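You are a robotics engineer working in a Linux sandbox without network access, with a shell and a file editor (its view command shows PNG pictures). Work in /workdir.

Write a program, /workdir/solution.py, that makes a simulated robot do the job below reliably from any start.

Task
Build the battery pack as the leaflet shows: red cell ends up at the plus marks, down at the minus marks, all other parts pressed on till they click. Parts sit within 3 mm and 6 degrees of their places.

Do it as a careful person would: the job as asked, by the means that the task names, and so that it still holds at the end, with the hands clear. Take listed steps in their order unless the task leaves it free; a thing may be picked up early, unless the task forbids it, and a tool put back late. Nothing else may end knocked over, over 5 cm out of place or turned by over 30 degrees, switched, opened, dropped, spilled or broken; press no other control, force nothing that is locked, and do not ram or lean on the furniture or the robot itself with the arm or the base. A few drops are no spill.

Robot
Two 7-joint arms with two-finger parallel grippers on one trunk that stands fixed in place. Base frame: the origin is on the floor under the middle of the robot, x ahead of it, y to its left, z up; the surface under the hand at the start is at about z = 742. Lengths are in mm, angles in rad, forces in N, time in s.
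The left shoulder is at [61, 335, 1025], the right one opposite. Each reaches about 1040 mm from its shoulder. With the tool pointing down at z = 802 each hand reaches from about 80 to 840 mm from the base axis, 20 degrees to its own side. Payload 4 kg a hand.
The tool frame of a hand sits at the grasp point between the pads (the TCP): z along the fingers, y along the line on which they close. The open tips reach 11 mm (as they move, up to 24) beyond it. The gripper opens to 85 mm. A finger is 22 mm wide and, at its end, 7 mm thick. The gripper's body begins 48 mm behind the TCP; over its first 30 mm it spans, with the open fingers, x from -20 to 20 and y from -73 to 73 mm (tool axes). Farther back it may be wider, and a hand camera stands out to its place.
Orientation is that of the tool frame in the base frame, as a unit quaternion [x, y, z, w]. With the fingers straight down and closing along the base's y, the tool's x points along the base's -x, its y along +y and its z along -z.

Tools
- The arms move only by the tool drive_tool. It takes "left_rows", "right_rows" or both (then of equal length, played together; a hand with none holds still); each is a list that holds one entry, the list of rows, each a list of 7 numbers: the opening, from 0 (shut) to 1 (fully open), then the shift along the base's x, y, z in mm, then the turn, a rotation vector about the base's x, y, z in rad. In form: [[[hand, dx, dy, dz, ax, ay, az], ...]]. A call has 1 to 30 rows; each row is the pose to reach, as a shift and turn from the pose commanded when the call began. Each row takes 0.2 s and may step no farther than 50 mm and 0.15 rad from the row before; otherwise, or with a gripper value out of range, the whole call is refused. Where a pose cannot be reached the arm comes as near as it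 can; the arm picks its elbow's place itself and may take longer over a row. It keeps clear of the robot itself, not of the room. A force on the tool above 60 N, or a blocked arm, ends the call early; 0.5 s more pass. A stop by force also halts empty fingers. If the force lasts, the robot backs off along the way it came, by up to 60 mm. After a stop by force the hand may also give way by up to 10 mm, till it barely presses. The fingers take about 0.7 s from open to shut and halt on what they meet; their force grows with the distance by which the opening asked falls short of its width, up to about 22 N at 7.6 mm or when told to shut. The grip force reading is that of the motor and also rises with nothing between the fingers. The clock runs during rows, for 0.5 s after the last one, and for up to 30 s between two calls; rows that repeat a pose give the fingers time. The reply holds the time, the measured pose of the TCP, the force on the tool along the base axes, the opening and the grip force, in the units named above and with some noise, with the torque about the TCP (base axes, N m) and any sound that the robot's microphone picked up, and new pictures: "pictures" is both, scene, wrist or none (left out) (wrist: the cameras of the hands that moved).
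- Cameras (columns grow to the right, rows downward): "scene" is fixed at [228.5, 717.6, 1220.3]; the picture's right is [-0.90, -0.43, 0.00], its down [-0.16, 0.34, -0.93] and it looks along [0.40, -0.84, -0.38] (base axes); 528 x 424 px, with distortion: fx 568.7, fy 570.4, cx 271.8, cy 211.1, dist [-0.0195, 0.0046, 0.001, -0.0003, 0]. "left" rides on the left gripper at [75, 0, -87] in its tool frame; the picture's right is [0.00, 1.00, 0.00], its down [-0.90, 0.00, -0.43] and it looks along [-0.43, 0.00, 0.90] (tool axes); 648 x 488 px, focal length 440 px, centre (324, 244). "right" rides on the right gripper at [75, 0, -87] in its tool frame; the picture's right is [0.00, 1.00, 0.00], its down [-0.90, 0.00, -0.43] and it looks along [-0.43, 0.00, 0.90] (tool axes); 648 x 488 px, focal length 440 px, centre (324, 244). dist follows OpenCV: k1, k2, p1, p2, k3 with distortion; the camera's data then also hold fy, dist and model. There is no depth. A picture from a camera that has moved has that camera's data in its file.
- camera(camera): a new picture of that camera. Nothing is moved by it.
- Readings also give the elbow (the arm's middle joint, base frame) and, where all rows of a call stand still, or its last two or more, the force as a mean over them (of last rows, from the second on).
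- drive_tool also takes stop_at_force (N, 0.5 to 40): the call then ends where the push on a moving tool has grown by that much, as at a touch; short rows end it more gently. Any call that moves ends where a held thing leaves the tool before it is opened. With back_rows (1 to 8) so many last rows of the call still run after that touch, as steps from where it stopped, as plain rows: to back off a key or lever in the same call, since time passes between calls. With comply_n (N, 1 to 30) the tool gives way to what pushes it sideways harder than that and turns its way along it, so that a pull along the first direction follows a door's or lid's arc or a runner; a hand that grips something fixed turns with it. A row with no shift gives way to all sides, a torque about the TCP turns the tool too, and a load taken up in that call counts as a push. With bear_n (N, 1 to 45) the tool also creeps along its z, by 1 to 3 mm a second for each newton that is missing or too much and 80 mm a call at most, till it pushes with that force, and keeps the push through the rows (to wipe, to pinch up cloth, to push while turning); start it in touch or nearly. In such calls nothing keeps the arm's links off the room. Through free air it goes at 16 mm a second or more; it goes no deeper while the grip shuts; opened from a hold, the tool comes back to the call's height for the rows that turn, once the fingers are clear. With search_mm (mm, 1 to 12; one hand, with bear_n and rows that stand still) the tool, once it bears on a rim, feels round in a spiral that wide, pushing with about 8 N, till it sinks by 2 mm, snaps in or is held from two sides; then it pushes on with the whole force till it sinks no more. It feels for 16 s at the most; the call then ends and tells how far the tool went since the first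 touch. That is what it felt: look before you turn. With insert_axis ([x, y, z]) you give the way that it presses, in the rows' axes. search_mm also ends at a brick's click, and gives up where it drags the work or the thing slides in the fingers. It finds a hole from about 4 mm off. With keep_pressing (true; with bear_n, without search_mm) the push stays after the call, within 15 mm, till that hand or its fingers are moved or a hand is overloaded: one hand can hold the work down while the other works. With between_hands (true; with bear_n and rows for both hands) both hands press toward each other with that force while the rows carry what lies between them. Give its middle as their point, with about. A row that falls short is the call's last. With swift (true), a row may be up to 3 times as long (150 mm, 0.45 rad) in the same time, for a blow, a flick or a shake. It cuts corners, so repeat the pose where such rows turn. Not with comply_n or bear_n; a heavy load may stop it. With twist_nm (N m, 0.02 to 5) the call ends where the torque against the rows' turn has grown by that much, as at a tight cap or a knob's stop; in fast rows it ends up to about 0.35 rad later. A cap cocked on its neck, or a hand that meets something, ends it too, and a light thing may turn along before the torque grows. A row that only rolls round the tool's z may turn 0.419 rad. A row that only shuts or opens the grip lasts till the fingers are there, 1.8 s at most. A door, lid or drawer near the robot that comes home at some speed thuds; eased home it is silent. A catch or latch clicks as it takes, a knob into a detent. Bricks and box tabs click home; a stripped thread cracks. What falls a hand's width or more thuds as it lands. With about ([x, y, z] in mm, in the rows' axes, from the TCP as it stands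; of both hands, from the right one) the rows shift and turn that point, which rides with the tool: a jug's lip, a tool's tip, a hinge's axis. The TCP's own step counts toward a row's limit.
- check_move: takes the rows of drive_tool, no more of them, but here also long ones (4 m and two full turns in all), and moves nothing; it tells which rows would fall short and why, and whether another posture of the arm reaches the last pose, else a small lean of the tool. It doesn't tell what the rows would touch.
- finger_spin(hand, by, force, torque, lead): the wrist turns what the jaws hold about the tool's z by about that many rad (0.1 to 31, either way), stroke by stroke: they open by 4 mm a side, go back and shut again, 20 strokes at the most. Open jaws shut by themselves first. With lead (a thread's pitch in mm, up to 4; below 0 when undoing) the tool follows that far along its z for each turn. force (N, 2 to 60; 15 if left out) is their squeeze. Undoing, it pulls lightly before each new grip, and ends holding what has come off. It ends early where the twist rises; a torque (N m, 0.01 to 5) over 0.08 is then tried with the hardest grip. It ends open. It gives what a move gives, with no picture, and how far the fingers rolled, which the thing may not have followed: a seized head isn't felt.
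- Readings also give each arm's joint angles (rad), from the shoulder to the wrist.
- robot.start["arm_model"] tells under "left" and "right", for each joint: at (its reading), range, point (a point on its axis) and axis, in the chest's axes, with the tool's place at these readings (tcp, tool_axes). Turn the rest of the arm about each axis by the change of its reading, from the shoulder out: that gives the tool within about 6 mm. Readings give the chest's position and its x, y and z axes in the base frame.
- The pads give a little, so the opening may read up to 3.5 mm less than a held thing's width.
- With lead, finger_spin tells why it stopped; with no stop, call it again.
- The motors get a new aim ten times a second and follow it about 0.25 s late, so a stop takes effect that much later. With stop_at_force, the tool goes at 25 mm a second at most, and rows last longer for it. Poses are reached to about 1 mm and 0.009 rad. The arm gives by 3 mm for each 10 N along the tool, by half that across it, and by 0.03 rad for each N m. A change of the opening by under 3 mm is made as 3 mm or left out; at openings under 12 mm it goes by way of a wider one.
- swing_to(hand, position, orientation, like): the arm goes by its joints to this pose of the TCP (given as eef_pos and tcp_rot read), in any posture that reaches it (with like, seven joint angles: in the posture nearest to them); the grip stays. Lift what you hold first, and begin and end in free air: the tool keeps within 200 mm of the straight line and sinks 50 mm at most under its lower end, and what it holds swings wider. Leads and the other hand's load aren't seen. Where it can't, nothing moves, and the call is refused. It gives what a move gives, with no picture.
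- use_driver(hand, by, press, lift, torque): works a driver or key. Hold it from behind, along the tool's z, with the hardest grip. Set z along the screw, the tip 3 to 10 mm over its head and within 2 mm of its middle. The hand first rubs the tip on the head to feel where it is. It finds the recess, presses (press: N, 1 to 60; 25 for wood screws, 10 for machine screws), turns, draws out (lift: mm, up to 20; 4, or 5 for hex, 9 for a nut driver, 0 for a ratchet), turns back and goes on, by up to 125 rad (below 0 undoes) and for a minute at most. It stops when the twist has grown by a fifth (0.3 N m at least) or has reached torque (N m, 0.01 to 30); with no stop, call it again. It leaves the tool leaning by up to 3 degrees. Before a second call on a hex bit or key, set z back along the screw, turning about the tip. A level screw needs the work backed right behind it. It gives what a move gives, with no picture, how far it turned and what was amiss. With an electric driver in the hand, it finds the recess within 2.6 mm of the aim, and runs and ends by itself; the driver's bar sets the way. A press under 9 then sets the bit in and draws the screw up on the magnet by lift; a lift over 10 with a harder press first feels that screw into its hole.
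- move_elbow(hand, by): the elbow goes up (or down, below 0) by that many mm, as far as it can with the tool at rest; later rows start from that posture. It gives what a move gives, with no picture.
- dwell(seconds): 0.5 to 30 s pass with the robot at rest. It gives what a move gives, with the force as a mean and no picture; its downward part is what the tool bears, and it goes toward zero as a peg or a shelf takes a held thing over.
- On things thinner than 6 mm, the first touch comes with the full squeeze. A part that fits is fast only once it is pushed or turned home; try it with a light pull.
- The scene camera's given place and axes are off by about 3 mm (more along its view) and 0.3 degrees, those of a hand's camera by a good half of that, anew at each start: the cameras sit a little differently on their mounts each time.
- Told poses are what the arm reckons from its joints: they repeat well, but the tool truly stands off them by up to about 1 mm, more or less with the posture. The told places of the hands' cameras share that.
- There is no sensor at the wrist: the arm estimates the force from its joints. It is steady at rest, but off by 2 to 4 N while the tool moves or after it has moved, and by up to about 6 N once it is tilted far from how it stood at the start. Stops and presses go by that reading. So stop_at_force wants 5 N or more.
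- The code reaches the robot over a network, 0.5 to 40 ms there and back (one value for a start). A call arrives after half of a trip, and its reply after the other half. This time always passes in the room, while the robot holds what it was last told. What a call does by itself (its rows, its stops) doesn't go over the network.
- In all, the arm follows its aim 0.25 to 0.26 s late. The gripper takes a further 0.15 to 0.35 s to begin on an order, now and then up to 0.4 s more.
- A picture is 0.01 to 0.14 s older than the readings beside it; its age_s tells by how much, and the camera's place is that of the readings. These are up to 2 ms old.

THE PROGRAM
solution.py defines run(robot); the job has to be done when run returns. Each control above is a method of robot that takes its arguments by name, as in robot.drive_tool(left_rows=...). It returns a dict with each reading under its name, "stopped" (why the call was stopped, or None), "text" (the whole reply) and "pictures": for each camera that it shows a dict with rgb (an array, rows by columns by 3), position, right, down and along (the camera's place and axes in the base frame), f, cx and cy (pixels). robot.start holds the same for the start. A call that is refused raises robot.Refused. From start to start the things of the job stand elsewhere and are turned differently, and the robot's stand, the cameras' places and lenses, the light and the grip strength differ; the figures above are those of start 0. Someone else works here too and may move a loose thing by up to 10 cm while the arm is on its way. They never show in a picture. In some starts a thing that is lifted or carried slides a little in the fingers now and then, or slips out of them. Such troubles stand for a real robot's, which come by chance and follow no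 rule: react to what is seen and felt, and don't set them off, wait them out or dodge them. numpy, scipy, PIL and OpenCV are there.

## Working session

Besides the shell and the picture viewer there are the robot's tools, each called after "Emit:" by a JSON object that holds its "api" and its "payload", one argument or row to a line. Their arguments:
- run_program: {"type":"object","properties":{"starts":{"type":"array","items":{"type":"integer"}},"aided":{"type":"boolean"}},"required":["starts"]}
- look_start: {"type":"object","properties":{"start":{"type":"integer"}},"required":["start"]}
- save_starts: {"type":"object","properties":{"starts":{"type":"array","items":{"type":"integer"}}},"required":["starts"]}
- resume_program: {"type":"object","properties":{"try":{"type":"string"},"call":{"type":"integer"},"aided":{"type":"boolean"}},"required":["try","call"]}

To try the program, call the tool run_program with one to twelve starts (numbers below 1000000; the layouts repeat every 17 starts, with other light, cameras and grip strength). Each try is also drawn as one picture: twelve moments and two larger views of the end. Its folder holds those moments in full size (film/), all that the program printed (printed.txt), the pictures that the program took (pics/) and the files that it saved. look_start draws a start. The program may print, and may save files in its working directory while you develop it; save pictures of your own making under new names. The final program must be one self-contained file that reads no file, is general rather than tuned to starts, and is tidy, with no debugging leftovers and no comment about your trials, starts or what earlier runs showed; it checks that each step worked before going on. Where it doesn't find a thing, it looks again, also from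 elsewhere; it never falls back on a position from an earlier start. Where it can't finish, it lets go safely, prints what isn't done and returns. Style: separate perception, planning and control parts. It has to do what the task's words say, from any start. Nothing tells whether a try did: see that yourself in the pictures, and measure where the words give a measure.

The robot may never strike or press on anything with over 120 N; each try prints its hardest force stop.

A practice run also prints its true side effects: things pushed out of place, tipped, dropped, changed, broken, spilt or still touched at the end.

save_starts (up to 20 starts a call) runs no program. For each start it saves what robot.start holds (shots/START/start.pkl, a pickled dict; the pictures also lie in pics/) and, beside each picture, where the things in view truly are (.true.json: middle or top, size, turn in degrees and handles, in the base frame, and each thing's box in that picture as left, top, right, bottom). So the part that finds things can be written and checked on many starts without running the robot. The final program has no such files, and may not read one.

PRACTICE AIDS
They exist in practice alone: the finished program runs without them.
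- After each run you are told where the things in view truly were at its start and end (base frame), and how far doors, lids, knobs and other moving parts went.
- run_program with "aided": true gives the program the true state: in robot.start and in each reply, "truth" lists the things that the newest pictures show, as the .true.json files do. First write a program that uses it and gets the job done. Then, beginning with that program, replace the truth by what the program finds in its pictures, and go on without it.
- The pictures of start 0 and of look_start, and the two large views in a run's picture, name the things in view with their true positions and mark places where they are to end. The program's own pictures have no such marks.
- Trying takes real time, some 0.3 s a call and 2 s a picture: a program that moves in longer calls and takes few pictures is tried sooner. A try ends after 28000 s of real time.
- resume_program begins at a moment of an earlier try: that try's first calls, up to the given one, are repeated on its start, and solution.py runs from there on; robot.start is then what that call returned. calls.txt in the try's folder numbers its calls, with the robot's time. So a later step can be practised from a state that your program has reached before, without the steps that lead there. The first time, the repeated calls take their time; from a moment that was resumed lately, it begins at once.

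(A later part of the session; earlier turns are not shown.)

```bash
cd /workdir && cat src/a_head.py src/b_shapes.py
```

```text
"""Builds the seven-cell battery pack of the leaflet with a two-armed robot.

The file has five parts: geometry, the shapes of the things, perception (finding those
shapes in the hand cameras' pictures), planning (grasps, postures, paths) and control.
Lengths are in mm, angles in rad, and a pose is a 4 x 4 matrix.
"""
import itertools
import math
import re
from contextlib import contextmanager, suppress
from dataclasses import dataclass, replace
from functools import lru_cache

import cv2
import numpy as np
from scipy.sparse.csgraph import dijkstra
from scipy.spatial.transform import Rotation

HANDS = ("left", "right")
UP = np.array([0.0, 0.0, 1.0])
TABLE_Z = 741.0     # between the bare top and the 2 mm mat on it


class Trouble(Exception):
    """A step did not work."""


def LOG(*words):
    with open('log.txt', 'a') as file:
        print(*words, file=file)


def KEEP(builder, view, count=[0]):
    import pickle
    count[0] += 1
    LOG('VIEW', count[0])
    pickle.dump({'shot': builder.rig.last_shot, 'mount': {h: c.mount for h, c in builder.cameras.items()}, 'gains': view.gains, 'start': {k: builder.rig.robot.start[k] for k in ('arm_model', 'chest position', 'chest axes')}, 'hand': builder.rig.last_hand,
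                 'things': [(t.kind.name, t.frame) for t in builder.scene.things], 'seated': [(s.kind.name, s.frame) for s in SEATS if s in builder.scene.seated],
                 'room': (builder.scene.room.mat_low, builder.scene.room.mat_high, builder.scene.room.fixtures[2][1]),
                 'load': builder.load and (builder.load.thing.kind.name, builder.load.frame)}, open('view%03d.pkl' % count[0], 'wb'))


# ======================================================================================
# Geometry
# ======================================================================================

def pose(position=(0, 0, 0), rotation=np.eye(3)):
    result = np.eye(4)
    result[:3, :3] = rotation
    result[:3, 3] = position
    return result


def turn(axis, degrees):
    """The pose that turns about the axis "x", "y" or "z"."""
    return pose(rotation=Rotation.from_euler(axis, degrees, degrees=True).as_matrix())


def shift(x=0.0, y=0.0, z=0.0):
    return pose((x, y, z))


def inverse(frame):
    return pose(-frame[:3, :3].T @ frame[:3, 3], frame[:3, :3].T)


def carry(frame, points):
    """Points given in a frame (or in a stack of frames), in the frame's parent."""
    return points @ np.swapaxes(frame[..., :3, :3], -1, -2) + frame[..., None, :3, 3]


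def unit(vectors):
    return vectors / np.maximum(np.linalg.norm(vectors, axis=-1, keepdims=True), 1e-9)


def rotation_between(start, end):
    return Rotation.from_matrix(end[:3, :3] @ start[:3, :3].T).as_rotvec()


def nudged(frame, twists, pivot, axes=np.eye(3)):
    """The frame shifted and turned about its point `pivot` by twists given in `axes`."""
    twists = np.asarray(twists, float)
    spin = Rotation.from_rotvec(twists[..., 3:] @ axes.T).as_matrix()
    result = np.zeros(twists.shape[:-1] + (4, 4))
    result[..., :3, :3] = spin @ frame[:3, :3]
    result[..., :3, 3] = (frame[:3, :3] @ pivot + frame[:3, 3] + twists[..., :3] @ axes.T
                          - result[..., :3, :3] @ pivot)
    result[..., 3, 3] = 1.0
    return result


def spread(shape, first, second):
    """How far a shape's points lie apart, at most, in two poses."""
    return np.linalg.norm(carry(first, shape.corners) - carry(second, shape.corners), axis=1).max()


class Solid:
    """A convex prism of one paint, with rounded edges. A print is a thin one that has no bulk."""

    def __init__(self, outline, low, high, paint, rounding=0.0, is_print=False):
        outline = np.asarray(outline, float)
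        count = len(outline)
        here = np.arange(count)
        after = (here + 1) % count
        sides = outline[after] - outline
        self.paint, self.rounding, self.is_print = paint, rounding, is_print
        self.corners = np.vstack([np.c_[outline, np.full(count, z)] for z in (low, high)])
        self.normals = np.vstack([unit(np.c_[sides[:, 1], -sides[:, 0], np.zeros(count)]),
                                  -UP, UP])
        self.edges = np.vstack([np.c_[here, after, here, np.full(count, count)],
                                np.c_[here + count, after + count, here, np.full(count, count + 1)],
                                np.c_[after, after + count, here, after]])

    def placed(self, frame):
        other = object.__new__(Solid)
        other.__dict__.update(self.__dict__, corners=carry(frame, self.corners),
                              normals=self.normals @ frame[:3, :3].T)
        return other

    def surface(self, spacing):
        """Evenly spread points on the faces, with their normals and areas."""
        count = len(self.corners) // 2
        points, normals, areas = [], [], []
        faces = [[i, (i + 1) % count, (i + 1) % count + count, i + count] for i in range(count)]
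        faces += [list(range(count)), list(range(count, 2 * count))]
        for face, normal in zip(faces, self.normals):
            ring = self.corners[face]
            along = unit(ring[1] - ring[0])
            axes = np.array([along, np.cross(normal, along)])
            flat = (ring - ring[0]) @ axes.T
            size = np.ptp(flat, axis=0)
            steps = np.maximum(np.round(size / spacing), 1).astype(int)
            grid = (np.mgrid[:steps[0], :steps[1]].reshape(2, -1).T + 0.5) * size / steps
            grid += flat.min(axis=0)
            contour = flat.astype(np.float32)
            grid = grid[[cv2.pointPolygonTest(contour, tuple(p), False) >= 0 for p in grid]]
            points.append(ring[0] + grid @ axes)
            normals.append(np.tile(normal, (len(grid), 1)))
            areas.append(np.full(len(grid), cv2.contourArea(contour) / max(len(grid), 1)))
        return np.vstack(points), np.vstack(normals), np.concatenate(areas)


def block(x0, x1, y0, y1, z0, z1, paint, **finish):
    return Solid([(x0, y0), (x1, y0), (x1, y1), (x0, y1)], z0, z1, paint, **finish)


def drum(radius, z0, z1, paint, x=0.0, y=0.0, **finish):
    angles = np.arange(20) * math.pi / 10
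    outline = 1.008 * radius * np.c_[np.cos(angles), np.sin(angles)] + (x, y)
    return Solid(outline, z0, z1, paint, **finish)


class Shape:
    """A rigid thing made of solids."""

    def __init__(self, solids, spacing=4.0):
        self.solids, self.spacing = solids, spacing
        self.paints = np.array([s.paint for s in solids])
        self.roundings = np.array([s.rounding for s in solids])
        self.bulky = np.array([not s.is_print for s in solids])
        self.normals = np.vstack([s.normals for s in solids])
        self.offsets = np.concatenate([(s.corners @ s.normals.T).max(axis=0) for s in solids])
        self.first_face = np.cumsum([0] + [len(s.normals) for s in solids[:-1]])
        first_corner = np.cumsum([0] + [len(s.corners) for s in solids[:-1]])
        self.corners = np.vstack([s.corners for s in solids])
        self.edges = np.vstack([
            np.c_[s.edges + (c, c, f, f), np.full(len(s.edges), index)]
            for index, (s, c, f) in enumerate(zip(solids, first_corner, self.first_face))])
        self.middles = np.array([s.corners.mean(axis=0) for s in solids])
        self.centre = (self.corners.min(axis=0) + self.corners.max(axis=0)) / 2
        self.radius = np.linalg.norm(self.corners - self.centre, axis=1).max()
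        self._skin = None

    def gaps(self, points):
        """How far points lie outside each solid (below zero: inside)."""
        return np.maximum.reduceat(points @ self.normals.T - self.offsets, self.first_face, axis=-1)

    def cast(self, eye, rays):
        """For unit rays from one point: the distance to the first solid met, and its index."""
        depth, index = np.full(len(rays), np.inf), np.full(len(rays), -1)
        near = np.linalg.norm(np.cross(rays, self.centre - eye), axis=1) < self.radius
        if near.any():
            slope = (rays[near] @ self.normals.T).astype(np.float32)
            slope[slope == 0] = 1e-9
            reach = (self.offsets - self.normals @ eye).astype(np.float32) / slope
            enter = np.maximum.reduceat(np.where(slope < 0, reach, -np.inf), self.first_face, axis=1)
            leave = np.minimum.reduceat(np.where(slope > 0, reach, np.inf), self.first_face, axis=1)
            enter[(enter > leave) | (enter < 0)] = np.inf
            depth[near] = enter.min(axis=1)
            index[near] = np.where(np.isfinite(depth[near]), enter.argmin(axis=1), -1)
        return depth, index

    @property
    def skin(self):
        """Points on the outer surface: places, normals, areas and paints."""
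        if self._skin is None:
            pieces = [(*s.surface(self.spacing / 2 if s.is_print else self.spacing), s.paint)
                      for s in self.solids]
            points, normals, areas = (np.concatenate([p[k] for p in pieces]) for k in range(3))
            paints = np.concatenate([np.full(len(p[0]), p[3]) for p in pieces])
            bare = (self.gaps(points + 0.03 * normals).min(axis=1) > 0) & (areas > 1.0)
            self._skin = points[bare], normals[bare], areas[bare], paints[bare]
        return self._skin


# ======================================================================================
# The shapes of the things
# ======================================================================================

DARK, LIGHT, GREY, RED, ORANGE, TEAL, BLUE, BOARD, GOLD, MAT, CLUTTER, ANY = range(12)

SOCKET_X = 26.0 * np.arange(-3, 4)      # along the base, from its red post to its black one
FILM = 0.1                              # thickness given to a print


def patch(x0, x1, y0, y1, z, paint):
    return block(x0, x1, y0, y1, z, z + FILM, paint, is_print=True)


def spot(radius, z, paint, x=0.0, y=0.0):
    return drum(radius, z, z + FILM, paint, x, y, is_print=True)


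def base_solids():
    solids = [block(-177, 179.5, -33.6, 33.6, 0, 4, DARK), block(-93.5, 93.5, -15.5, 15.5, 4, 20, DARK),
              block(-117, -95, -12, 12, 4, 66, RED), drum(3.7, 66, 83, RED, -106),
              block(95, 117, -12, 12, 4, 66, DARK), drum(5.2, 66, 83, DARK, 106),
              block(-165, -135, -5, 5, 4, 17, GREY),
              block(151, 165, -20, 4, 4, 17, LIGHT),
              block(151, 165, 6, 20, 4, 17, LIGHT)]
    for index, x in enumerate(SOCKET_X):
        solids.append(spot(12.3, 20, ANY, x))
        for y in (-25, 25):
            if index % 2:
                solids.append(patch(x - 6.5, x + 6.5, y - 1.75, y + 1.75, 4, LIGHT))
            else:
                solids += [patch(x - 6.5, x + 6.5, y - 1.75, y + 1.75, 4, RED),
                           patch(x - 1.75, x + 1.75, y + 1.75, y + 6.5, 4, RED),
                           patch(x - 1.75, x + 1.75, y - 6.5, y - 1.75, 4, RED)]
    return solids


def holder_solids():
    arc = np.linspace(-math.pi / 2, math.pi / 2, 11)
    end = np.vstack([[(93.5, -15.5)], np.c_[105.5 + 15.5 * np.cos(arc), 15.5 * np.sin(arc)], [(93.5, 15.5)]])
    solids = [Solid(-end, 0, 18, RED), Solid(end, 0, 18, GREY), block(-93.5, 93.5, -15.5, 15.5, 0, 18, GREY)]
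    for z in (-FILM, 18):
        solids += [spot(11.2, z, ANY, x) for x in SOCKET_X]
        solids += [spot(4.7, z, ANY, -106), spot(6.0, z, ANY, 106)]
    return solids


RACK_HOLES = [(x, -24.0) for x in (-60, -20, 20, 60)] + [(x, 24.0) for x in (-40, 0, 40)]

BASE = Shape(base_solids(), spacing=9.0)
HOLDER = Shape(holder_solids(), spacing=6.0)
CELL = Shape([drum(10.5, -35, 25.3, TEAL, rounding=1.2), drum(10.5, 25.3, 34, RED, rounding=0.3),
              drum(4.3, 34, 35, LIGHT), spot(8.7, -35 - FILM, LIGHT)], spacing=5.0)
LINK = Shape([block(-25, 25, -11.3, 11.3, 10, 22, BLUE, rounding=1.2), block(-18.2, 18.2, -4, 4, 22, 23, LIGHT),
              drum(10.7, 0, 10, ANY, -13), drum(10.7, 0, 10, ANY, 13)], spacing=3.5)
CAP = Shape([drum(12, 10, 22, RED, rounding=0.6), drum(10.7, 0, 10, ANY), drum(4.8, 22, 27.5, ANY),
             drum(4.8, 27.5, 29, GOLD, rounding=0.5)], spacing=3.0)
MODULE = Shape([block(-15, 15, -25, 25, 8, 20, BOARD, rounding=1.2), block(-4, 4, -17.2, 1, 0, 8, LIGHT),
                block(-4, 4, 9, 17.2, 0, 8, LIGHT), patch(-7, 7, -21.3, -17, 20, LIGHT),
                patch(-5, 5, 8.5, 16.8, 20, DARK), patch(-9.5, -3.5, -4.5, -0.5, 20, DARK),
                patch(1.8, 7.8, -4.5, -0.5, 20, DARK)], spacing=3.0)
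FUSE = Shape([block(-14.4, 14.4, -4, 4, 10.5, 29, ORANGE, rounding=0.6),
              block(-15.5, 15.5, -5, 5, 29, 32, ORANGE, rounding=0.8), block(-3.7, 3.7, -1.5, 1.5, 0, 10.5, ORANGE),
              block(-12, -3.7, -1.5, 1.5, 0, 10.5, LIGHT), block(3.7, 12, -1.5, 1.5, 0, 10.5, LIGHT)], spacing=3.0)
RACK = Shape([block(-80, 80, -44, 44, 0, 4, LIGHT)]
             + [drum(14, 4, 20, LIGHT, x, y) for x, y in RACK_HOLES]
             + [spot(11.5, 20, ANY, x, y) for x, y in RACK_HOLES], spacing=9.0)
STAND = Shape([block(-24, 24, -51.5, 51.5, 0, 3, LIGHT), block(-7, 7, -3, 35, 3, 13, LIGHT),
               block(-15, 15, -42, -32, 3, 16, LIGHT)], spacing=6.0)
SIDEWAYS = pose(rotation=np.array([[0.0, 0, 1], [1, 0, 0], [0, 1, 0]]))     # outlines in y and z
LEAFLET = Shape([Solid([(-96.5, 0), (-93, 0), (46, 262), (43, 264)], -210, 210, CLUTTER).placed(SIDEWAYS),
                 Solid([(-90, 0), (96, 0), (45, 255)], -203, 203, ANY).placed(SIDEWAYS),
                 patch(-210, 210, -150, -97, 0, MAT), patch(-260, -210, -150, 0, 0, MAT),
                 patch(210, 260, -150, 0, 0, MAT)], spacing=22.0)


def tip_reach(width):
    """How far the fingertips stand beyond the TCP at an opening."""
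    return 10.8 + 0.92 * (math.sqrt(57.15 ** 2 - (width / 2 - 4.6) ** 2) - 42.8)


def bar(start, end, radius):
    """The outline of a straight bar between two points."""
    along = radius * unit(np.subtract(end, start))
    across = np.array([-along[1], along[0]])
    return [start - along - across, end + along - across, end + along + across, start - along + across]


def pad_solids(width):
    tip, bevel = tip_reach(width), 3.0
    outline = [(-11, tip - 38), (11, tip - 38), (11, tip - bevel), (11 - bevel, tip),
               (bevel - 11, tip), (-11, tip - bevel)]
    pad = Solid(outline, -width / 2 - 6.6, -width / 2, ANY).placed(turn("x", 90))
    return [pad, pad.placed(turn("z", 180))]


@lru_cache(maxsize=64)
def gripper_shape(width):
    """The hand in its tool frame, with its linkage, body and cameras."""
    tip, half = tip_reach(width), width / 2
    knuckle, crank = np.array([half + 26, tip - 52]), np.array([62.5, -67 - 0.33 * width])
    back = block(-7.5, 7.5, half + 6.6, half + 13.5, tip - 42, tip - 6.5, ANY)
    finger = [block(-13.5, 13.5, half + 1, half + 14, tip - 52, tip - 39, ANY),
              Solid(bar(knuckle, crank, 6.5), -13.5, 13.5, ANY).placed(SIDEWAYS),
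              Solid(bar(np.array([half + 10, tip - 46]), knuckle, 6), -13.5, 13.5, ANY).placed(SIDEWAYS),
              Solid(bar(np.array([half + 3, tip - 58]), np.array([13.0, -86]), 6.5), -19, 19, ANY).placed(SIDEWAYS)]
    body = [Solid([(-42, -95), (42, -95), (42, -78), (16, -48), (-16, -48), (-42, -78)], -19, 19, ANY).placed(SIDEWAYS),
            drum(40, -250, -88, ANY), block(-56, -32, -18, 18, -130, -86, ANY),
            block(38, 95, -18, 18, -120, -86, ANY), block(30, 88, -46, 46, -175, -120, ANY)]
    return Shape(pad_solids(width) + [s.placed(turn("z", side)) for s in [back, *finger] for side in (0, 180)] + body)
```

```bash
cd /workdir && cat src/c_vision.py
```

```text
# ======================================================================================
# Perception: pictures, and fitting a shape to them
# ======================================================================================

MAT_TINT = np.array([0.645, 1.0, 0.825])
PAINT_WEIGHT = {DARK: 0.25, LIGHT: 0.6, GREY: 0.5, RED: 1.5, CLUTTER: 0.4, ANY: 0.0}
SIGHT_LINES = unit(np.array([(x, y, z) for x in range(-2, 3) for y in range(-2, 3)
                             for z in range(-2, 3) if max(abs(x), abs(y), abs(z)) == 2], float))


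def ramp(values, zero, one):
    return np.clip((values - zero) / (one - zero), 0, 1)


def band(values, low_zero, low_one, high_one, high_zero):
    return ramp(values, low_zero, low_one) * ramp(values, high_zero, high_one)


def white_balance(rgb, gains):
    """Gains that give the green mat its own tint; the old ones where too little of it shows."""
    pixels = rgb[::4, ::4].reshape(1, -1, 3)
    hue, saturation, value = cv2.cvtColor(pixels * gains, cv2.COLOR_RGB2HSV)[0].T
    mat = (abs(hue - 149) < 19) & (abs(saturation - 0.35) < 0.1) & (abs(value - 0.58) < 0.33)
    if mat.mean() < 0.08:
        return gains
    tint = np.median(pixels[0, mat] / pixels[0, mat, 1:2], axis=0)
    return (MAT_TINT / tint).astype(np.float32)


def paint_maps(rgb):
    """How well each pixel fits each paint, from 0 to 1."""
    hue, saturation, value = cv2.split(cv2.cvtColor(rgb, cv2.COLOR_RGB2HSV))
    hue = (hue + 30) % 360 - 30
    saturation = saturation * value / np.maximum(value, 0.2)
    neutral = ramp(saturation, 0.27, 0.17)
    maps = np.zeros(hue.shape + (ANY + 1,), np.float32)
    maps[..., DARK] = neutral * ramp(value, 0.62, 0.42)
    maps[..., LIGHT] = neutral * ramp(value, 0.32, 0.55)
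    maps[..., GREY] = neutral * ramp(value, 0.18, 0.32)
    maps[..., RED] = band(hue, -25, -12, 12, 21) * ramp(saturation, 0.25, 0.42)
    maps[..., ORANGE] = band(hue, 16, 24, 42, 50) * ramp(saturation, 0.48, 0.58)
    maps[..., GOLD] = band(hue, 18, 28, 58, 70) * ramp(saturation, 0.2, 0.4)
    maps[..., TEAL] = band(hue, 158, 166, 193, 201) * ramp(saturation, 0.32, 0.44)
    glare = ramp(value, 0.45, 0.75)
    maps[..., BLUE] = band(hue, 200, 210, 235, 245) * ramp(saturation + 0.17 * glare, 0.38, 0.47)
    maps[..., BOARD] = (band(hue, 70, 90, 140, 146) * ramp(saturation + 0.08 * glare, 0.12, 0.22)
                        + band(hue, 140, 146, 150, 157) * ramp(saturation, 0.46, 0.54))
    maps[..., MAT] = band(hue, 138, 145, 157, 163) * band(saturation, 0.22, 0.28, 0.44, 0.5)
    wood = band(hue, 20, 27, 50, 62) * band(saturation, 0.22, 0.29, 0.5, 0.58)
    maps[..., CLUTTER] = 1 - np.maximum(maps[..., MAT], wood)
    return maps


class View:
    """One picture of a hand camera, with what is known about that hand."""

    def __init__(self, shot, mount, gains):
        picture, self.tool = shot.picture, shot.tool
        rgb = picture["rgb"].astype(np.float32) / 255
        self.gains = white_balance(rgb, gains)
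        self.rgb = cv2.GaussianBlur(rgb * self.gains, (0, 0), 0.6)
        self.maps = paint_maps(self.rgb)
        self.size = np.array(rgb.shape[1::-1])
        self.focal, self.centre = picture["f"], np.array([picture["cx"], picture["cy"]]) - 0.5
        axes = Rotation.from_matrix(np.array([picture[k] for k in ("right", "down", "along")]).T).as_matrix()
        camera = self.tool @ mount @ inverse(self.tool) @ pose(picture["position"], axes)
        self.eye, self.axes = camera[:3, 3], camera[:3, :3]
        self.lens = np.vstack([np.c_[self.focal * np.eye(2), self.centre], UP]) @ inverse(camera)[:3]
        self.hand = gripper_shape(round(shot.width, 1))
        self.hidden = self.cover(self.hand, self.tool, grow=3)
        self.hidden[[0, -1]] = self.hidden[:, [0, -1]] = True
        self.claim([])

    def claim(self, things, afresh=True):
        """Notes for each pixel the depth and the paint of the known thing that it shows."""
        if afresh:
            self.depth = np.where(self.hidden, 0, np.inf).astype(np.float32)
            self.paint = np.full(self.hidden.shape, -1, np.int8)
        for shape, frame in things:
            rows, columns = 2 * np.array(np.nonzero(self.cover(shape, frame)[::2, ::2]))
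            pixels = np.c_[columns, rows] + 0.5
            distance, paint = first_met(self, pixels, [(shape, frame)])
            depth = distance * (self.rays(pixels) @ self.axes[:, 2])
            nearer = depth < self.depth[rows, columns]
            for down, right in ((0, 0), (0, 1), (1, 0), (1, 1)):
                where = rows[nearer] + down, columns[nearer] + right
                self.depth[where], self.paint[where] = depth[nearer], paint[nearer]
        self.depth[self.hidden] = 0

    def project(self, points):
        local = (points - self.eye) @ self.axes
        depth = np.maximum(local[..., 2], 1e-3)
        return self.centre + self.focal * local[..., :2] / depth[..., None], depth

    def rays(self, pixels):
        return unit(np.c_[(pixels - self.centre) / self.focal, np.ones(len(pixels))]) @ self.axes.T

    def on_level(self, pixels, height):
        """Where the pixels' rays meet a level plane."""
        rays = self.rays(pixels)
        return self.eye + rays * ((height - self.eye[2]) / np.minimum(rays[:, 2], -1e-3))[:, None]

    def inside(self, pixels, border=1):
        return ((pixels > border) & (pixels < self.size - 1 - border)).all(axis=-1)

    def frames(self, shape, frames):
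        """Whether a thing may show in the picture, for a pose or a stack of poses."""
        pixels, depth = self.project(carry(frames, shape.centre[None])[..., 0, :])
        return self.inside(pixels, -1.3 * self.focal * shape.radius / depth[..., None]) & (depth > 20)

    def cover(self, shape, frame, grow=0):
        """The mask of the pixels that a thing fills."""
        mask = np.zeros(self.maps.shape[:2], np.uint8)
        for solid in shape.solids:
            pixels, depth = self.project(carry(frame, solid.corners))
            if not solid.is_print and (depth > 20).sum() > len(depth) / 2:
                hull = cv2.convexHull(np.clip(pixels[depth > 5], -9000, 9000).round().astype(np.int32))
                cv2.fillConvexPoly(mask, hull, 1)
        return cv2.dilate(mask, np.ones((2 * grow + 1,) * 2, np.uint8)) > 0

    def sample(self, image, pixels):
        pixels = pixels.astype(np.float32)
        return cv2.remap(image, pixels[..., 0], pixels[..., 1], cv2.INTER_LINEAR,
                         borderMode=cv2.BORDER_REPLICATE)

    def fit_of(self, pixels, paints):
        columns, rows = np.moveaxis(np.clip(pixels + 0.5, 0, self.size - 1).astype(np.int32), -1, 0)
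        return self.maps[rows, columns, paints]

    def evidence(self, frames, points, paints):
        """For points in each of a stack of frames: how well the picture fits their paints, and
        whether that is news, which it is if they are in sight and no known thing explains the paint."""
        matrices = (self.lens @ frames).astype(np.float32)
        across, down, depth = np.swapaxes(matrices[..., :3] @ points.T.astype(np.float32) + matrices[..., 3:], 0, 1)
        depth = np.maximum(depth, 1)
        columns = np.clip(across / depth + 0.5, 0, self.size[0] - 1).astype(np.int32)
        index = np.clip(down / depth + 0.5, 0, self.size[1] - 1).astype(np.int32) * int(self.size[0]) + columns
        return (self.maps.take(index * (ANY + 1) + paints),
                (self.depth.take(index) > depth - 3) & (self.paint.take(index) != paints))


def exposure(shape):
    """For each sight line: which skin points the shape itself does not hide."""
    if not hasattr(shape, "exposed"):
        points = shape.skin[0]
        shape.exposed = np.zeros((len(SIGHT_LINES), len(points)), bool)
        for index, line in enumerate(SIGHT_LINES):
            eye = shape.centre + 10 * shape.radius * line
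            distance = np.linalg.norm(points - eye, axis=1)
            shape.exposed[index] = shape.cast(eye, unit(points - eye))[0] > distance - 1.0
    return shape.exposed


def paint_score(shape, poses, views, count=None, strictness=1.0):
    """For each pose: the skin area seen in its own paint less `strictness` times that seen
    in another, and the area seen at all. Faces seen at a slant count for less."""
    points, normals, areas, paints = shape.skin
    weights = areas * np.array([PAINT_WEIGHT.get(p, 1.0) for p in paints])
    chosen = np.flatnonzero(weights)
    if count and count < len(chosen):
        marks = (np.arange(count) + 0.5) / count * weights.sum()
        chosen = np.searchsorted(np.cumsum(weights), marks)
        weights = np.full(len(weights), weights.sum() / count)
    points, normals, weights, paints = points[chosen], normals[chosen], weights[chosen], paints[chosen]
    exposed = exposure(shape)[:, chosen]
    score, seen = np.zeros(len(poses)), np.zeros(len(poses))
    for view in views:
        near = np.flatnonzero(view.frames(shape, poses))
        for some in np.array_split(near, len(near) * len(points) // 100000 + 1) if len(near) else ():
            eyes = np.einsum("nij,ni->nj", poses[some, :3, :3], view.eye - poses[some, :3, 3])
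            lines = unit(eyes - shape.centre)
            fit, news = view.evidence(poses[some], points, paints)
            area = np.maximum(lines @ normals.T - 0.15, 0) * weights * news
            area *= exposed[(lines @ SIGHT_LINES.T).argmax(axis=1)]
            score[some] += (area * (fit - strictness * (1 - fit))).sum(axis=1)
            seen[some] += area.sum(axis=1)
    return score, seen


def improve(shape, frame, views, scatter, strictness=1.0, rounds=7, tries=90, axes=np.eye(3)):
    """Raises the paint score by a random search that narrows as it goes."""
    random = np.random.default_rng(0)
    middle, scatter = np.zeros(6), np.array(scatter, float)
    for _ in range(rounds):
        twists = middle + scatter * random.standard_normal((tries, 6))
        twists[0] = middle
        score, _ = paint_score(shape, nudged(frame, twists, shape.centre, axes), views, 300, strictness)
        best = twists[np.argsort(-score)[:tries // 7]]
        scatter = 0.35 * scatter + 0.65 * np.sqrt(((best - middle) ** 2).mean(axis=0))
        middle = best.mean(axis=0)
    return nudged(frame, middle, shape.centre, axes)


def first_met(view, pixels, things):
    """Distance to and paint of the first solid along the pixels' rays (-1 where there is none)."""
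    rays = view.rays(pixels)
    depth, paint = np.full(len(rays), np.inf), np.full(len(rays), -1)
    for shape, frame in things:
        distance, index = shape.cast((view.eye - frame[:3, 3]) @ frame[:3, :3], rays @ frame[:3, :3])
        nearer = distance < depth
        depth[nearer], paint[nearer] = distance[nearer], shape.paints[index[nearer]]
    return depth, paint


def outline(shape, frame, view, others, spacing):
    """Points on the shape's visible paint borders: their places on the shape,
    their outward normals in the picture, and the paints inside and outside."""
    eye = (view.eye - frame[:3, 3]) @ frame[:3, :3]
    front = shape.normals @ eye > shape.offsets
    edges = shape.edges[front[shape.edges[:, 2]] != front[shape.edges[:, 3]]]
    pixels, depth = view.project(carry(frame, shape.corners))
    edges = edges[(depth[edges[:, 0]] > 25) & (depth[edges[:, 1]] > 25)]
    spans = pixels[edges[:, 1]] - pixels[edges[:, 0]]
    lengths = np.linalg.norm(spans, axis=1)
    marks = np.arange(spacing / 2, lengths.sum(), spacing)
    which = np.searchsorted(np.cumsum(lengths), marks)
    share = ((np.cumsum(lengths)[which] - marks) / lengths[which])[:, None]
    points = share * shape.corners[edges[which, 0]] + (1 - share) * shape.corners[edges[which, 1]]
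    normals = unit(spans[which] @ [[0, 1], [-1, 0]])
    pixels, _ = view.project(carry(frame, points))
    middles, _ = view.project(carry(frame, shape.middles[edges[which, 4]]))
    normals *= np.sign(((pixels - middles) * normals).sum(axis=1))[:, None]
    shown = view.inside(pixels, 4)
    points, normals, pixels, edges = (a[shown] for a in (points, normals, pixels, edges[which]))
    own = shape.paints[edges[:, 4]]
    things = [(shape, frame), *others]
    distance = np.linalg.norm(points - eye, axis=1)
    depth, _ = first_met(view, pixels, things)
    _, inner = first_met(view, pixels - 1.5 * normals, things)
    beyond, outer = first_met(view, pixels + 1.5 * normals, things)
    keep = (depth > distance - 1.0) & (inner == own) & (outer != own) & (beyond > distance - 4.0)
    first, second = shape.normals[edges[:, 2]], shape.normals[edges[:, 3]]
    mitre = (first + second) / (1 + (first * second).sum(axis=1))[:, None]
    grazing = unit(np.cross(np.cross(first, second), points - eye))
    grazing *= np.sign((grazing * mitre).sum(axis=1))[:, None]
    points = points + shape.roundings[edges[:, 4], None] * (grazing - mitre)
    return points[keep], normals[keep], own[keep], np.where(outer[keep] < 0, ANY, outer[keep])


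def find_borders(view, pixels, normals, inner, outer, reach):
    """How far along each normal the paint border really lies, and how sure that is."""
    steps = np.arange(-reach - 3, reach + 4)
    lines = pixels[:, None] + steps[:, None] * normals[:, None]
    colours = view.sample(view.rgb, lines)
    change = view.fit_of(lines, inner[:, None]) - view.fit_of(lines, outer[:, None])
    fall = (change[:, :-6] + change[:, 1:-5] - change[:, 5:-1] - change[:, 6:]) / 2
    fall = np.clip(fall, 0, 1) + np.where((inner == ANY) & np.isin(outer, (ANY, DARK, GREY)), 0.4, 0.05)[:, None]
    slope = np.linalg.norm(colours[:, 4:-2] - colours[:, 2:-4], axis=-1)
    best = (fall * np.sqrt(slope) * np.exp(-0.5 * (steps[3:-3] / reach) ** 2)).argmax(axis=1)
    rows = np.arange(len(best))
    local = colours[rows[:, None], best[:, None] + np.arange(7)]
    contrast = local[:, 5] - local[:, 1]
    rise = np.maximum((np.diff(local, axis=1) * contrast[:, None]).sum(axis=-1), 0) ** 2 + 1e-12
    fine = (rise * np.arange(-2.5, 3)).sum(axis=1) / rise.sum(axis=1)
    sure = np.minimum(2 * fall[rows, best], 1) * ramp(np.linalg.norm(contrast, axis=1), 0.02, 0.1)
    return steps[3:-3][best] + fine, sure


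@dataclass
class Fit:
    frame: np.ndarray
    found: float        # the share of the visible paint borders that lie where they should
    length: float       # of those borders, in pixels

    @property
    def merit(self):
        return self.found * self.length / (self.length + 25)


def fit_edges(shape, frame, views, doubt, others=(), axes=np.eye(3), reaches=(8, 5, 3, 2), hand=True):
    """Fits the shape's paint borders to the pictures. `doubt` tells how far the given pose may be
    off in `axes`; the other things, and the hand unless told otherwise, may hide the borders.
    Of several pictures each may be shifted by a few pixels, as the cameras' axes are not exact."""
    views = [view for view in views if view.frames(shape, frame)]
    start, doubt, slack = frame, np.asarray(doubt, float), 1.5 * (len(views) > 1)
    state = np.zeros(6 + 2 * len(views))
    for reach in reaches:
        matches, length = [], 0
        for index, view in enumerate(views):
            spacing = np.clip(shape.radius * view.focal / np.linalg.norm(
                carry(frame, shape.centre[None])[0] - view.eye) / 30, 2.0, 5.0)
            points, normals, inner, outer = outline(
                shape, frame, view, [*others, (view.hand, view.tool)] if hand else others, spacing)
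            if len(points) >= 4:
                slide = np.zeros((len(state) - 6, len(points)))
                slide[2 * index:2 * index + 2] = slack * normals.T
                pixels = view.project(carry(frame, points))[0] + normals * (state[6:] @ slide)[:, None]
                offset, sure = find_borders(view, pixels, normals, inner, outer, reach)
                matches.append((view, points, normals, pixels + offset[:, None] * normals, sure, slide))
                length += spacing * len(points)
        if not matches:
            return Fit(start, 0.0, 0)
        sure, slide = (np.hstack([match[k] for match in matches]) for k in (4, 5))
        for scale in (reach / 2, reach / 3, reach / 4):
            probes = nudged(start, (state[:6] + 1e-3 * np.eye(7, 6, -1)) * doubt, shape.centre, axes)
            misses = np.hstack([((view.project(carry(probes, points))[0] - seen) * normals).sum(axis=-1)
                                for view, points, normals, seen, _, _ in matches]) + state[6:] @ slide
            slopes = np.vstack([(misses[1:] - misses[0]) / 1e-3, slide])
            weighted = slopes * 0.5 * sure / (1 + (misses[0] / scale) ** 2) ** 2
            step = np.linalg.solve(weighted @ slopes.T + np.eye(len(state)), -weighted @ misses[0] - state)
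            state = state + step
        frame = nudged(start, state[:6] * doubt, shape.centre, axes)
    return Fit(frame, float(np.mean(sure * (abs(misses[0] + step @ slopes) < 1.3))), length)


@dataclass
class Shot:
    """A picture, with the pose and the opening of the hand that took it."""
    picture: dict
    tool: np.ndarray
    width: float


class HandCamera:
    """Turns one hand's shots into views."""

    def __init__(self):
        self.gains, self.mount = np.ones(3, np.float32), np.eye(4)

    def calibrate(self, shots):
        """Finds how the camera really sits on the hand from the dark pads, in shots with the hand open."""
        last = shots[-1]
        blend = np.mean([shot.picture["rgb"] for shot in shots], axis=0)
        view = View(Shot({**last.picture, "rgb": blend}, last.tool, last.width), np.eye(4), self.gains)
        pads = Shape(pad_solids(last.width))
        points, normals, _, _ = outline(pads, last.tool, view, [(view.hand, last.tool)], 4.0)
        offsets = np.mgrid[-6:6.1:0.6, -6:6.1:0.6, -10:10.1:1].reshape(3, -1).T @ view.axes.T
        pixels, _ = view.project(carry(last.tool, points) + offsets[:, None])
        brightness = cv2.GaussianBlur(view.rgb.mean(axis=2), (0, 0), 1.5)
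        contrast = view.sample(brightness, pixels + 2 * normals) - view.sample(brightness, pixels - 2 * normals)
        seen = fit_edges(pads, shift(*offsets[contrast.sum(axis=1).argmax()]) @ last.tool, [view],
                         [3, 3, 3, 1e-4, 1e-4, 0.005], axes=view.axes, reaches=(5, 3, 2), hand=False)
        self.mount = inverse(seen.frame) @ last.tool

    def view(self, shot):
        view = View(shot, self.mount, self.gains)
        self.gains = view.gains
        return view
```

```bash
cd /workdir && cat src/e_arm.py; cat dev/lib.py dev/resume.py dev/t.sh dev/log.sh dev/v.py dev/z.py
```

```text
# ======================================================================================
# Planning: postures and ways
# ======================================================================================

def tool_down(position, yaw, pitch=0.0):
    """A tool pose with the fingers down, turned by `yaw` and tipped away from its camera by `pitch`."""
    return shift(*position) @ turn("z", yaw) @ turn("y", 180 - pitch)


class Arm:
    """The kinematics of one arm, in the postures that have the elbow straight up."""

    MARGINS = np.array([0.3, 0.3, 0.3, 0.27, 0.5, 0.1, 0.2])
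    LINK_BALLS = [(1, 3, 0.5, 60), (1, 3, 1.0, 75), (3, 5, 0.33, 55), (3, 5, 0.67, 55), (3, 5, 1.0, 62)]

    def __init__(self, start, hand):
        model = start["arm_model"][hand]
        chest = pose(start["chest position"], np.array(start["chest axes"]).T)
        self.known = np.array(model["at"])
        self.limits = np.array(model["range"]) + np.outer(self.MARGINS, (1, -1))
        self.points = carry(chest, np.array(model["point"]))
        self.axes = unit(np.array(model["axis"]) @ chest[:3, :3].T)
        self.tool = chest @ pose(model["tcp"], np.array(model["tool_axes"]).T)
        tool, points, axes = (value[0] for value in self.forward(np.zeros((1, 7))))
        self.signs, self.upright = np.sign(axes.sum(axis=1)), tool[:3, :3]
        self.shoulder = np.r_[points[0, :2], points[1, 2]]
        self.offset = points[5, 1] - points[0, 1]
        self.upper, self.fore, self.last = np.diff([*points[[1, 3, 5], 2], tool[2, 3]])

    def forward(self, joints):
        """Tool poses, and the points and axes of the joints, for a stack of postures."""
        frame = np.tile(np.eye(4), (len(joints), 1, 1))
        points, axes = [], []
        for angles, point, axis in zip((joints - self.known).T, self.points, self.axes):
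            points.append(frame[:, :3, :3] @ point + frame[:, :3, 3])
            axes.append(frame[:, :3, :3] @ axis)
            frame = frame @ nudged(np.eye(4), np.outer(angles, np.r_[0, 0, 0, axis]), point)
        return frame @ self.tool, np.stack(points, axis=1), np.stack(axes, axis=1)

    def solve(self, tools):
        """Postures for a stack of tool poses, and which of them lie well within the limits."""
        x, y, z = (tools[:, :3, 3] - self.last * tools[:, :3, 2] - self.shoulder).T
        out = np.sqrt(np.maximum(x ** 2 + y ** 2 - self.offset ** 2, 1))
        heading = np.arctan2(y, x) - np.arctan2(self.offset, out)
        bend = np.arccos(np.clip((out ** 2 + z ** 2 - self.upper ** 2 - self.fore ** 2)
                                 / (2 * self.upper * self.fore), -1, 1))
        lean = np.arctan2(out, z) - np.arctan2(self.fore * np.sin(bend), self.upper + self.fore * np.cos(bend))
        forearm = Rotation.from_euler("ZY", np.c_[heading, lean + bend]).as_matrix()
        wrist = np.swapaxes(forearm, 1, 2) @ tools[:, :3, :3] @ self.upright.T
        tip = np.arccos(np.clip(wrist[:, 2, 2], -1, 1))
        joints = self.signs * np.c_[heading, lean, np.zeros(len(x)), bend, np.arctan2(wrist[:, 1, 2], wrist[:, 0, 2]),
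                                    tip, np.arctan2(wrist[:, 2, 1], -wrist[:, 2, 0])]
        return joints, ((joints > self.limits[:, 0]) & (joints < self.limits[:, 1])).all(axis=1) & (tip > 0.25)

    def room_left(self, joints, fixtures):
        """For a stack of postures: how far the arm's links keep from the fixtures."""
        points = self.forward(joints)[1]
        middles = np.stack([(1 - share) * points[:, a] + share * points[:, b] for a, b, share, _ in self.LINK_BALLS], 1)
        gaps = [shape.gaps(carry(inverse(frame), middles))[..., shape.bulky].min(axis=-1) for shape, frame in fixtures]
        return (np.min(gaps, axis=0) - [ball[3] for ball in self.LINK_BALLS]).min(axis=1)


def studs(solids, spacing):
    """The corners of some solids, and points spread over their edges and faces."""
    points = []
    for solid in solids:
        for start, end in solid.corners[solid.edges[:, :2]]:
            points.append(np.linspace(start, end, 2 + int(np.linalg.norm(end - start) / spacing)))
    points = np.vstack(points + [solid.surface(spacing)[0] for solid in solids])
    first = np.unique(np.round(points / spacing), axis=0, return_index=True)[1]
    return np.vstack([points[first]] + [solid.corners for solid in solids if len(solid.corners) < 20])


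@lru_cache(maxsize=64)
def hand_points(width, opening):
    """Points on the fingers and on the rest of a hand that closes from `opening` to `width`."""
    solids = gripper_shape(opening).solids
    fingertips, linkage, body = solids[:4], solids[4:-5], solids[-5:]
    return (studs(fingertips + pad_solids(width), 4.5), np.vstack([studs(linkage, 9.0), studs(body, 18.0)]))


class Relief:
    """Height maps of some bodies, grown sideways by several radii.
    What is above them can always leave straight up."""

    def __init__(self, bodies, low, high, step, radii):
        self.low, self.step = np.array(low[:2], float), step
        self.heights = np.zeros(np.ceil((high[:2] - self.low) / step).astype(int), np.float32)
        for shape, frame in bodies:
            for solid in shape.solids:
                if not solid.is_print:
                    self.add(solid.placed(frame))
        discs = [np.hypot(*np.mgrid[-int(r):int(r) + 1, -int(r):int(r) + 1]) <= r for r in np.divide(radii, step)]
        self.maps = np.stack([cv2.dilate(self.heights, disc.astype(np.uint8)).ravel() for disc in discs], axis=-1)

    def add(self, solid):
        corners = (solid.corners[:, :2] - self.low) / self.step
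        (x0, y0), (x1, y1) = np.clip([corners.min(axis=0), corners.max(axis=0) + 2], 0, self.heights.shape).astype(int)
        if x1 > x0 and y1 > y0:
            mask = np.zeros((x1 - x0, y1 - y0), np.uint8)
            cv2.fillConvexPoly(mask, cv2.convexHull(((corners - (x0, y0))[:, ::-1] * 16).astype(np.int32)), 1, shift=4)
            roofs = solid.normals[solid.normals[:, 2] > 0.05]
            places = (np.argwhere(mask) + (x0, y0)) * self.step + self.low
            top = (((solid.corners @ roofs.T).max(axis=0) - places @ roofs[:, :2].T) / roofs[:, 2]).min(axis=1)
            window = self.heights[x0:x1, y0:y1]
            window[mask > 0] = np.maximum(window[mask > 0], np.minimum(top, solid.corners[:, 2].max()))

    def cells(self, points):
        index = np.clip((points[..., :2] - self.low) / self.step + 0.5, 0, np.array(self.heights.shape) - 1)
        return index[..., 0].astype(np.int32) * self.heights.shape[1] + index[..., 1].astype(np.int32)

    def grade(self, frames, points, headroom):
        """For points in each of a stack of frames: how many of the maps they all clear."""
        places = carry(frames.astype(np.float32), points.astype(np.float32))
        return (places[..., 2:] - headroom > self.maps[self.cells(places)]).all(axis=1).sum(axis=1)


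class Router:
    """Finds ways in joint space on which an arm, its hand and its load keep clear of everything."""

    RADII = (4, 8, 16, 28)
    TOLL = np.array([1000.0, 3.0, 0.8, 0.2, 0.0])       # for each step, by the grade of its clearance
    STEP = 0.04

    def __init__(self, arm, scene, opening, load):
        room = scene.room
        self.arm, self.fixtures = arm, room.fixtures
        self.relief = Relief([room.ground, *scene.bodies()], room.low - 200, room.high + 400, 4.0, self.RADII)
        self.points = np.vstack([*hand_points(opening, opening), *load])

    def toll(self, start, end):
        count = math.ceil(abs(end - start).max() / self.STEP) + 2
        joints = np.linspace(start, end, count)[1:-1]
        grades = self.relief.grade(self.arm.forward(joints)[0], self.points, headroom=14.0)
        grades[self.arm.room_left(joints, self.fixtures) < 5] = 0
        return 0.7 + abs(end - start).max() + self.TOLL[grades].sum()

    def route(self, start, end, hub):
        """The postures to pass, the last being `end`."""
        if self.toll(start, end) < 1.5 + abs(end - start).max():
            return [end]
        raised = [posture + lift * np.array([0, -1, 0, 0, 0, 0.5, 0])
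                  for posture in (start, end) for lift in (0.12, 0.3)]
        nodes = [start, end, *raised]
        for arm, wrist in itertools.product(((raised[0] + raised[2]) / 2, hub), (start, end)):
            nodes.append(np.r_[arm[:6], wrist[6]])
        tolls = np.zeros((len(nodes), len(nodes)))
        for first, second in itertools.combinations(range(len(nodes)), 2):
            tolls[first, second] = self.toll(nodes[first], nodes[second])
        totals, before = dijkstra(tolls, directed=False, indices=1, return_predecessors=True)
        if totals[0] >= self.TOLL[0]:
            raise Trouble("the arm has no free way")
        way = [before[0]]
        while way[-1] != 1:
            way.append(before[way[-1]])
        return [nodes[index] for index in way]
import sys,os,pickle,json,time,types
sys.path.insert(0,'/workdir/dev')
import numpy as np, cv2
from mont import mont
np.set_printoptions(suppress=True,linewidth=170,precision=2)
def source(letters='abcdefgh'):
    return ''.join(open('/workdir/src/'+f).read() for f in sorted(os.listdir('/workdir/src')) if f[0] in letters and f.endswith('.py'))
def load(letters='abcdefgh'):
    path='/workdir/dev/built_%d.py'%os.getpid(); src=source(letters)
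    m=types.ModuleType('built'); sys.modules['built']=m
    import linecache; linecache.cache['built.py']=(len(src),None,src.splitlines(True),'built.py')
    exec(compile(src,'built.py','exec'),m.__dict__)
    return {k:v for k,v in m.__dict__.items() if not k.startswith('__')}
G=load(); globals().update(G)
LOG=sys.modules['built'].LOG=print
def survey(s):
    D=pickle.load(open(f'/workdir/data/sv{s}.pkl','rb')); cams={h:HandCamera() for h in HANDS}
    for h in HANDS: cams[h].calibrate([Shot(d['pic'],d['tool'],d['width']) for d in D if d['hand']==h])
    views=[cams[d['hand']].view(Shot(d['pic'],d['tool'],d['width'])) for d in D]
    th={}
    for d in D:
        for t in d['truth'] or []: th[(t['name'],tuple(t['centre']))]=t
    return views,list(th.values()),cams
def draw(v,items,s=1,box=None,col=(255,0,255)):
    x0,y0,x1,y1=box or (0,0,648,488)
    im=cv2.resize((v.rgb[y0:y1,x0:x1,::-1]*255).clip(0,255).astype(np.uint8),None,fx=s,fy=s,interpolation=cv2.INTER_CUBIC)
    for sh,T in items:
        e=(v.eye-T[:3,3])@T[:3,:3]; front=sh.normals@e>sh.offsets
        E=sh.edges[(front[sh.edges[:,2]]|front[sh.edges[:,3]])&~(front[sh.edges[:,2]]&front[sh.edges[:,3]]&((sh.normals[sh.edges[:,2]]*sh.normals[sh.edges[:,3]]).sum(1)>0.8))]
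        P=np.vstack([np.linspace(sh.corners[a],sh.corners[b],int(np.clip(np.linalg.norm(sh.corners[a]-sh.corners[b])*s/2.5,2,400))) for a,b in E[:,:2]])
        d=np.linalg.norm(P-e,axis=1); dep,_=sh.cast(e,(P-e)/d[:,None]); P=P[dep>d-0.5]
        px,z=v.project(carry(T,P)); px=((px[z>10]+0.5-[x0,y0])*s-0.5).round().astype(int)
        px=px[(px>=0).all(1)&(px<im.shape[1::-1]).all(1)]; im[px[:,1],px[:,0]]=col
    return im
def around(v,P,w,h):
    u,r=v.project(np.array(P,float))[0]; x0=int(np.clip(u-w/2,0,648-w)); y0=int(np.clip(r-h/2,0,488-h)); return x0,y0,x0+w,y0+h
import glob
def kept(run,n):
    """view, scene, load of a kept picture"""
    D=pickle.load(open(glob.glob(f'/workdir/runs/{run}*')[0]+f'/view{n:03d}.pkl','rb'))
    v=View(Shot(*D['shot']),D['mount'][D['hand']],D['gains'])
    room=object.__new__(Room); room.find_leaflet=lambda views:D['room'][2]; room.place(*D['room'][:2],None)
    sc=object.__new__(Scene); sc.room=room; sc.things=[Thing(KINDS[n],f) for n,f in D['things']]; sc.base=sc.things[0]; sc.seated=set()
    solids=list(BASE.solids)
    for seat,(n,place) in zip(SEATS,D['seated']):
        sc.seated.add(seat); solids+=[x.placed(place) for x in KINDS[n].shape.solids]
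    sc.base.kind=replace(sc.base.kind,shape=Shape(solids,BASE.spacing)); sc.start=D.get('start')
    return v,sc,D['load'] and (KINDS[D['load'][0]],D['load'][1])
def sheet(ims,cols,path='/workdir/dev/m1.png',s=1):
    ims=[cv2.resize(i,None,fx=s,fy=s,interpolation=cv2.INTER_AREA) for i in ims]; ims+=[ims[0]*0]*(-len(ims)%cols)
    cv2.imwrite(path,np.vstack([np.hstack(ims[k:k+cols]) for k in range(0,len(ims),cols)]))
"""python dev/resume.py RUN VIEW : writes solution.py that goes on from that picture of that run; prints the call number"""
import sys,glob,pickle,base64,re,subprocess
sys.path.insert(0,'/workdir/dev')
run=glob.glob(f'/workdir/runs/{sys.argv[1]}*')[0]; n=int(sys.argv[2]); start=int(run.split('start')[-1])
D=pickle.load(open(f'{run}/view{n:03d}.pkl','rb')); del D['shot']
st=D.get('start') or pickle.load(open(f'/workdir/shots/{start}/start.pkl','rb'))
D['start']={k:st[k] for k in ('arm_model','chest position','chest axes')}
t=None
for l in open((glob.glob(run+'/log.txt')+[run+'/printed.txt'])[0]):
    m=re.match(r'\s+call ([0-9.]+)',l)
    if m: t=float(m.group(1))
    if l.strip()==f'VIEW {n}': break
calls=[l.split() for l in open(run+'/calls.txt') if l[0].isdigit()]
k=[int(c[0]) for c in calls if abs(float(c[1])-t)<0.11 and c[3]!='camera'][-1]
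subprocess.run('/workdir/dev/make.sh')
open('/workdir/solution.py','a').write('''

def resumed(self):
    import pickle, base64
    D = pickle.loads(base64.b64decode(%r))
    for h in HANDS:
        self.cameras[h].mount = D['mount'][h]
    self.cameras[D['hand']].gains = D['gains']
    room = object.__new__(Room); room.find_leaflet = lambda views: D['room'][2]
    room.place(*D['room'][:2], None)
    sc = self.scene = object.__new__(Scene); sc.room = room
    sc.things = [Thing(KINDS[n], f) for n, f in D['things']]; sc.base = sc.things[0]; sc.seated = set()
    solids = list(BASE.solids)
    for seat, (n, place) in zip(SEATS, D['seated']):
        sc.seated.add(seat); solids += [x.placed(place) for x in KINDS[n].shape.solids]
    sc.base.kind = replace(sc.base.kind, shape=Shape(solids, BASE.spacing))
    self.planner = Planner(self.arms, sc, self.rig.joints); self.away = {D['hand']}
    self.rig.opening = {h: min((self.rig.width(h) + 1.2) / 88, 1.0) for h in HANDS}
    assert not D['load']
Builder.survey = resumed
_run = run
def run(robot):
    import pickle, base64
    robot.start.update(pickle.loads(base64.b64decode(%r)))
    _run(robot)
''' % (base64.b64encode(pickle.dumps(D)), base64.b64encode(pickle.dumps(D['start']))))
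print('try',run.split('/')[-1],'call',k)
#!/bin/bash
# troubles of all tries of a run
for d in /workdir/runs/$1*; do echo "== $(basename $d) ended:$(grep -c ^ended $d/log.txt) takes:$(grep -c ^grip $d/log.txt)"
awk '/^PLAN/{plan=$0} /^VIEW/{v=$2} /TROUBLE|REFUSED|^pressed|^found|^dig|thud|stopped/{ if($0~/stopped/ && $0~/changed by as much/ && $0!~/thud/) next; if(v==0 && $0~/^found|^dig/) next; print "  V" v, substr($0,1,130), ($0~/TROUBLE/? "<" substr(plan,6):"")}' $d/log.txt | sed 's/  */ /g; s/\[ /[/g' | uniq; done
#!/bin/bash
# compact log of a run
grep -v '^    call [0-9.]*  \[\]$' $(ls -d /workdir/runs/$1*)/log.txt | sed 's/; the commanded pose.*got//; s/the force on the tool changed by as much as was asked/FORCE/; s/  */ /g; s/\[ /[/g; s/ \]/]/g' | awk '/^VIEW/{printf "V%s ",$2; next}{print}'
"""python dev/v.py RUN n n n [-r raw] [-s scale]: kept pictures with what was believed before them"""
from lib import *
a=sys.argv[1:]; raw='-r' in a; s=float(a[a.index('-s')+1]) if '-s' in a else 1
ns=[int(x) for x in a[1:(a.index('-s') if '-s' in a else None)] if x.isdigit()]; ims=[]
for n in ns:
    v,sc,ld=kept(a[0],n); items=[] if raw else [t.body for t in sc.things if t.frame is not None]+([(ld[0].shape,v.tool@ld[1])] if ld else [])
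    im=draw(v,items); cv2.putText(im,str(n),(5,20),0,.7,(0,255,255),2); ims.append(im)
sheet(ims,min(len(ims),2 if s>.8 else 3),s=s)
"""python dev/z.py RUN scale w h n n : zoom on the load (raw | overlay)"""
from lib import *
a=sys.argv[1:]; s=float(a[1]); w,h=int(a[2]),int(a[3]); ims=[]
for n in map(int,a[4:]):
    v,sc,ld=kept(a[0],n); items=[t.body for t in sc.things if t.frame is not None]+([(ld[0].shape,v.tool@ld[1])] if ld else [])
    box=around(v,v.tool[:3,3]+v.tool[:3,2]*15,w,h)
    ims+=[draw(v,[],s,box),draw(v,items,s,box)]
sheet(ims,2)
```

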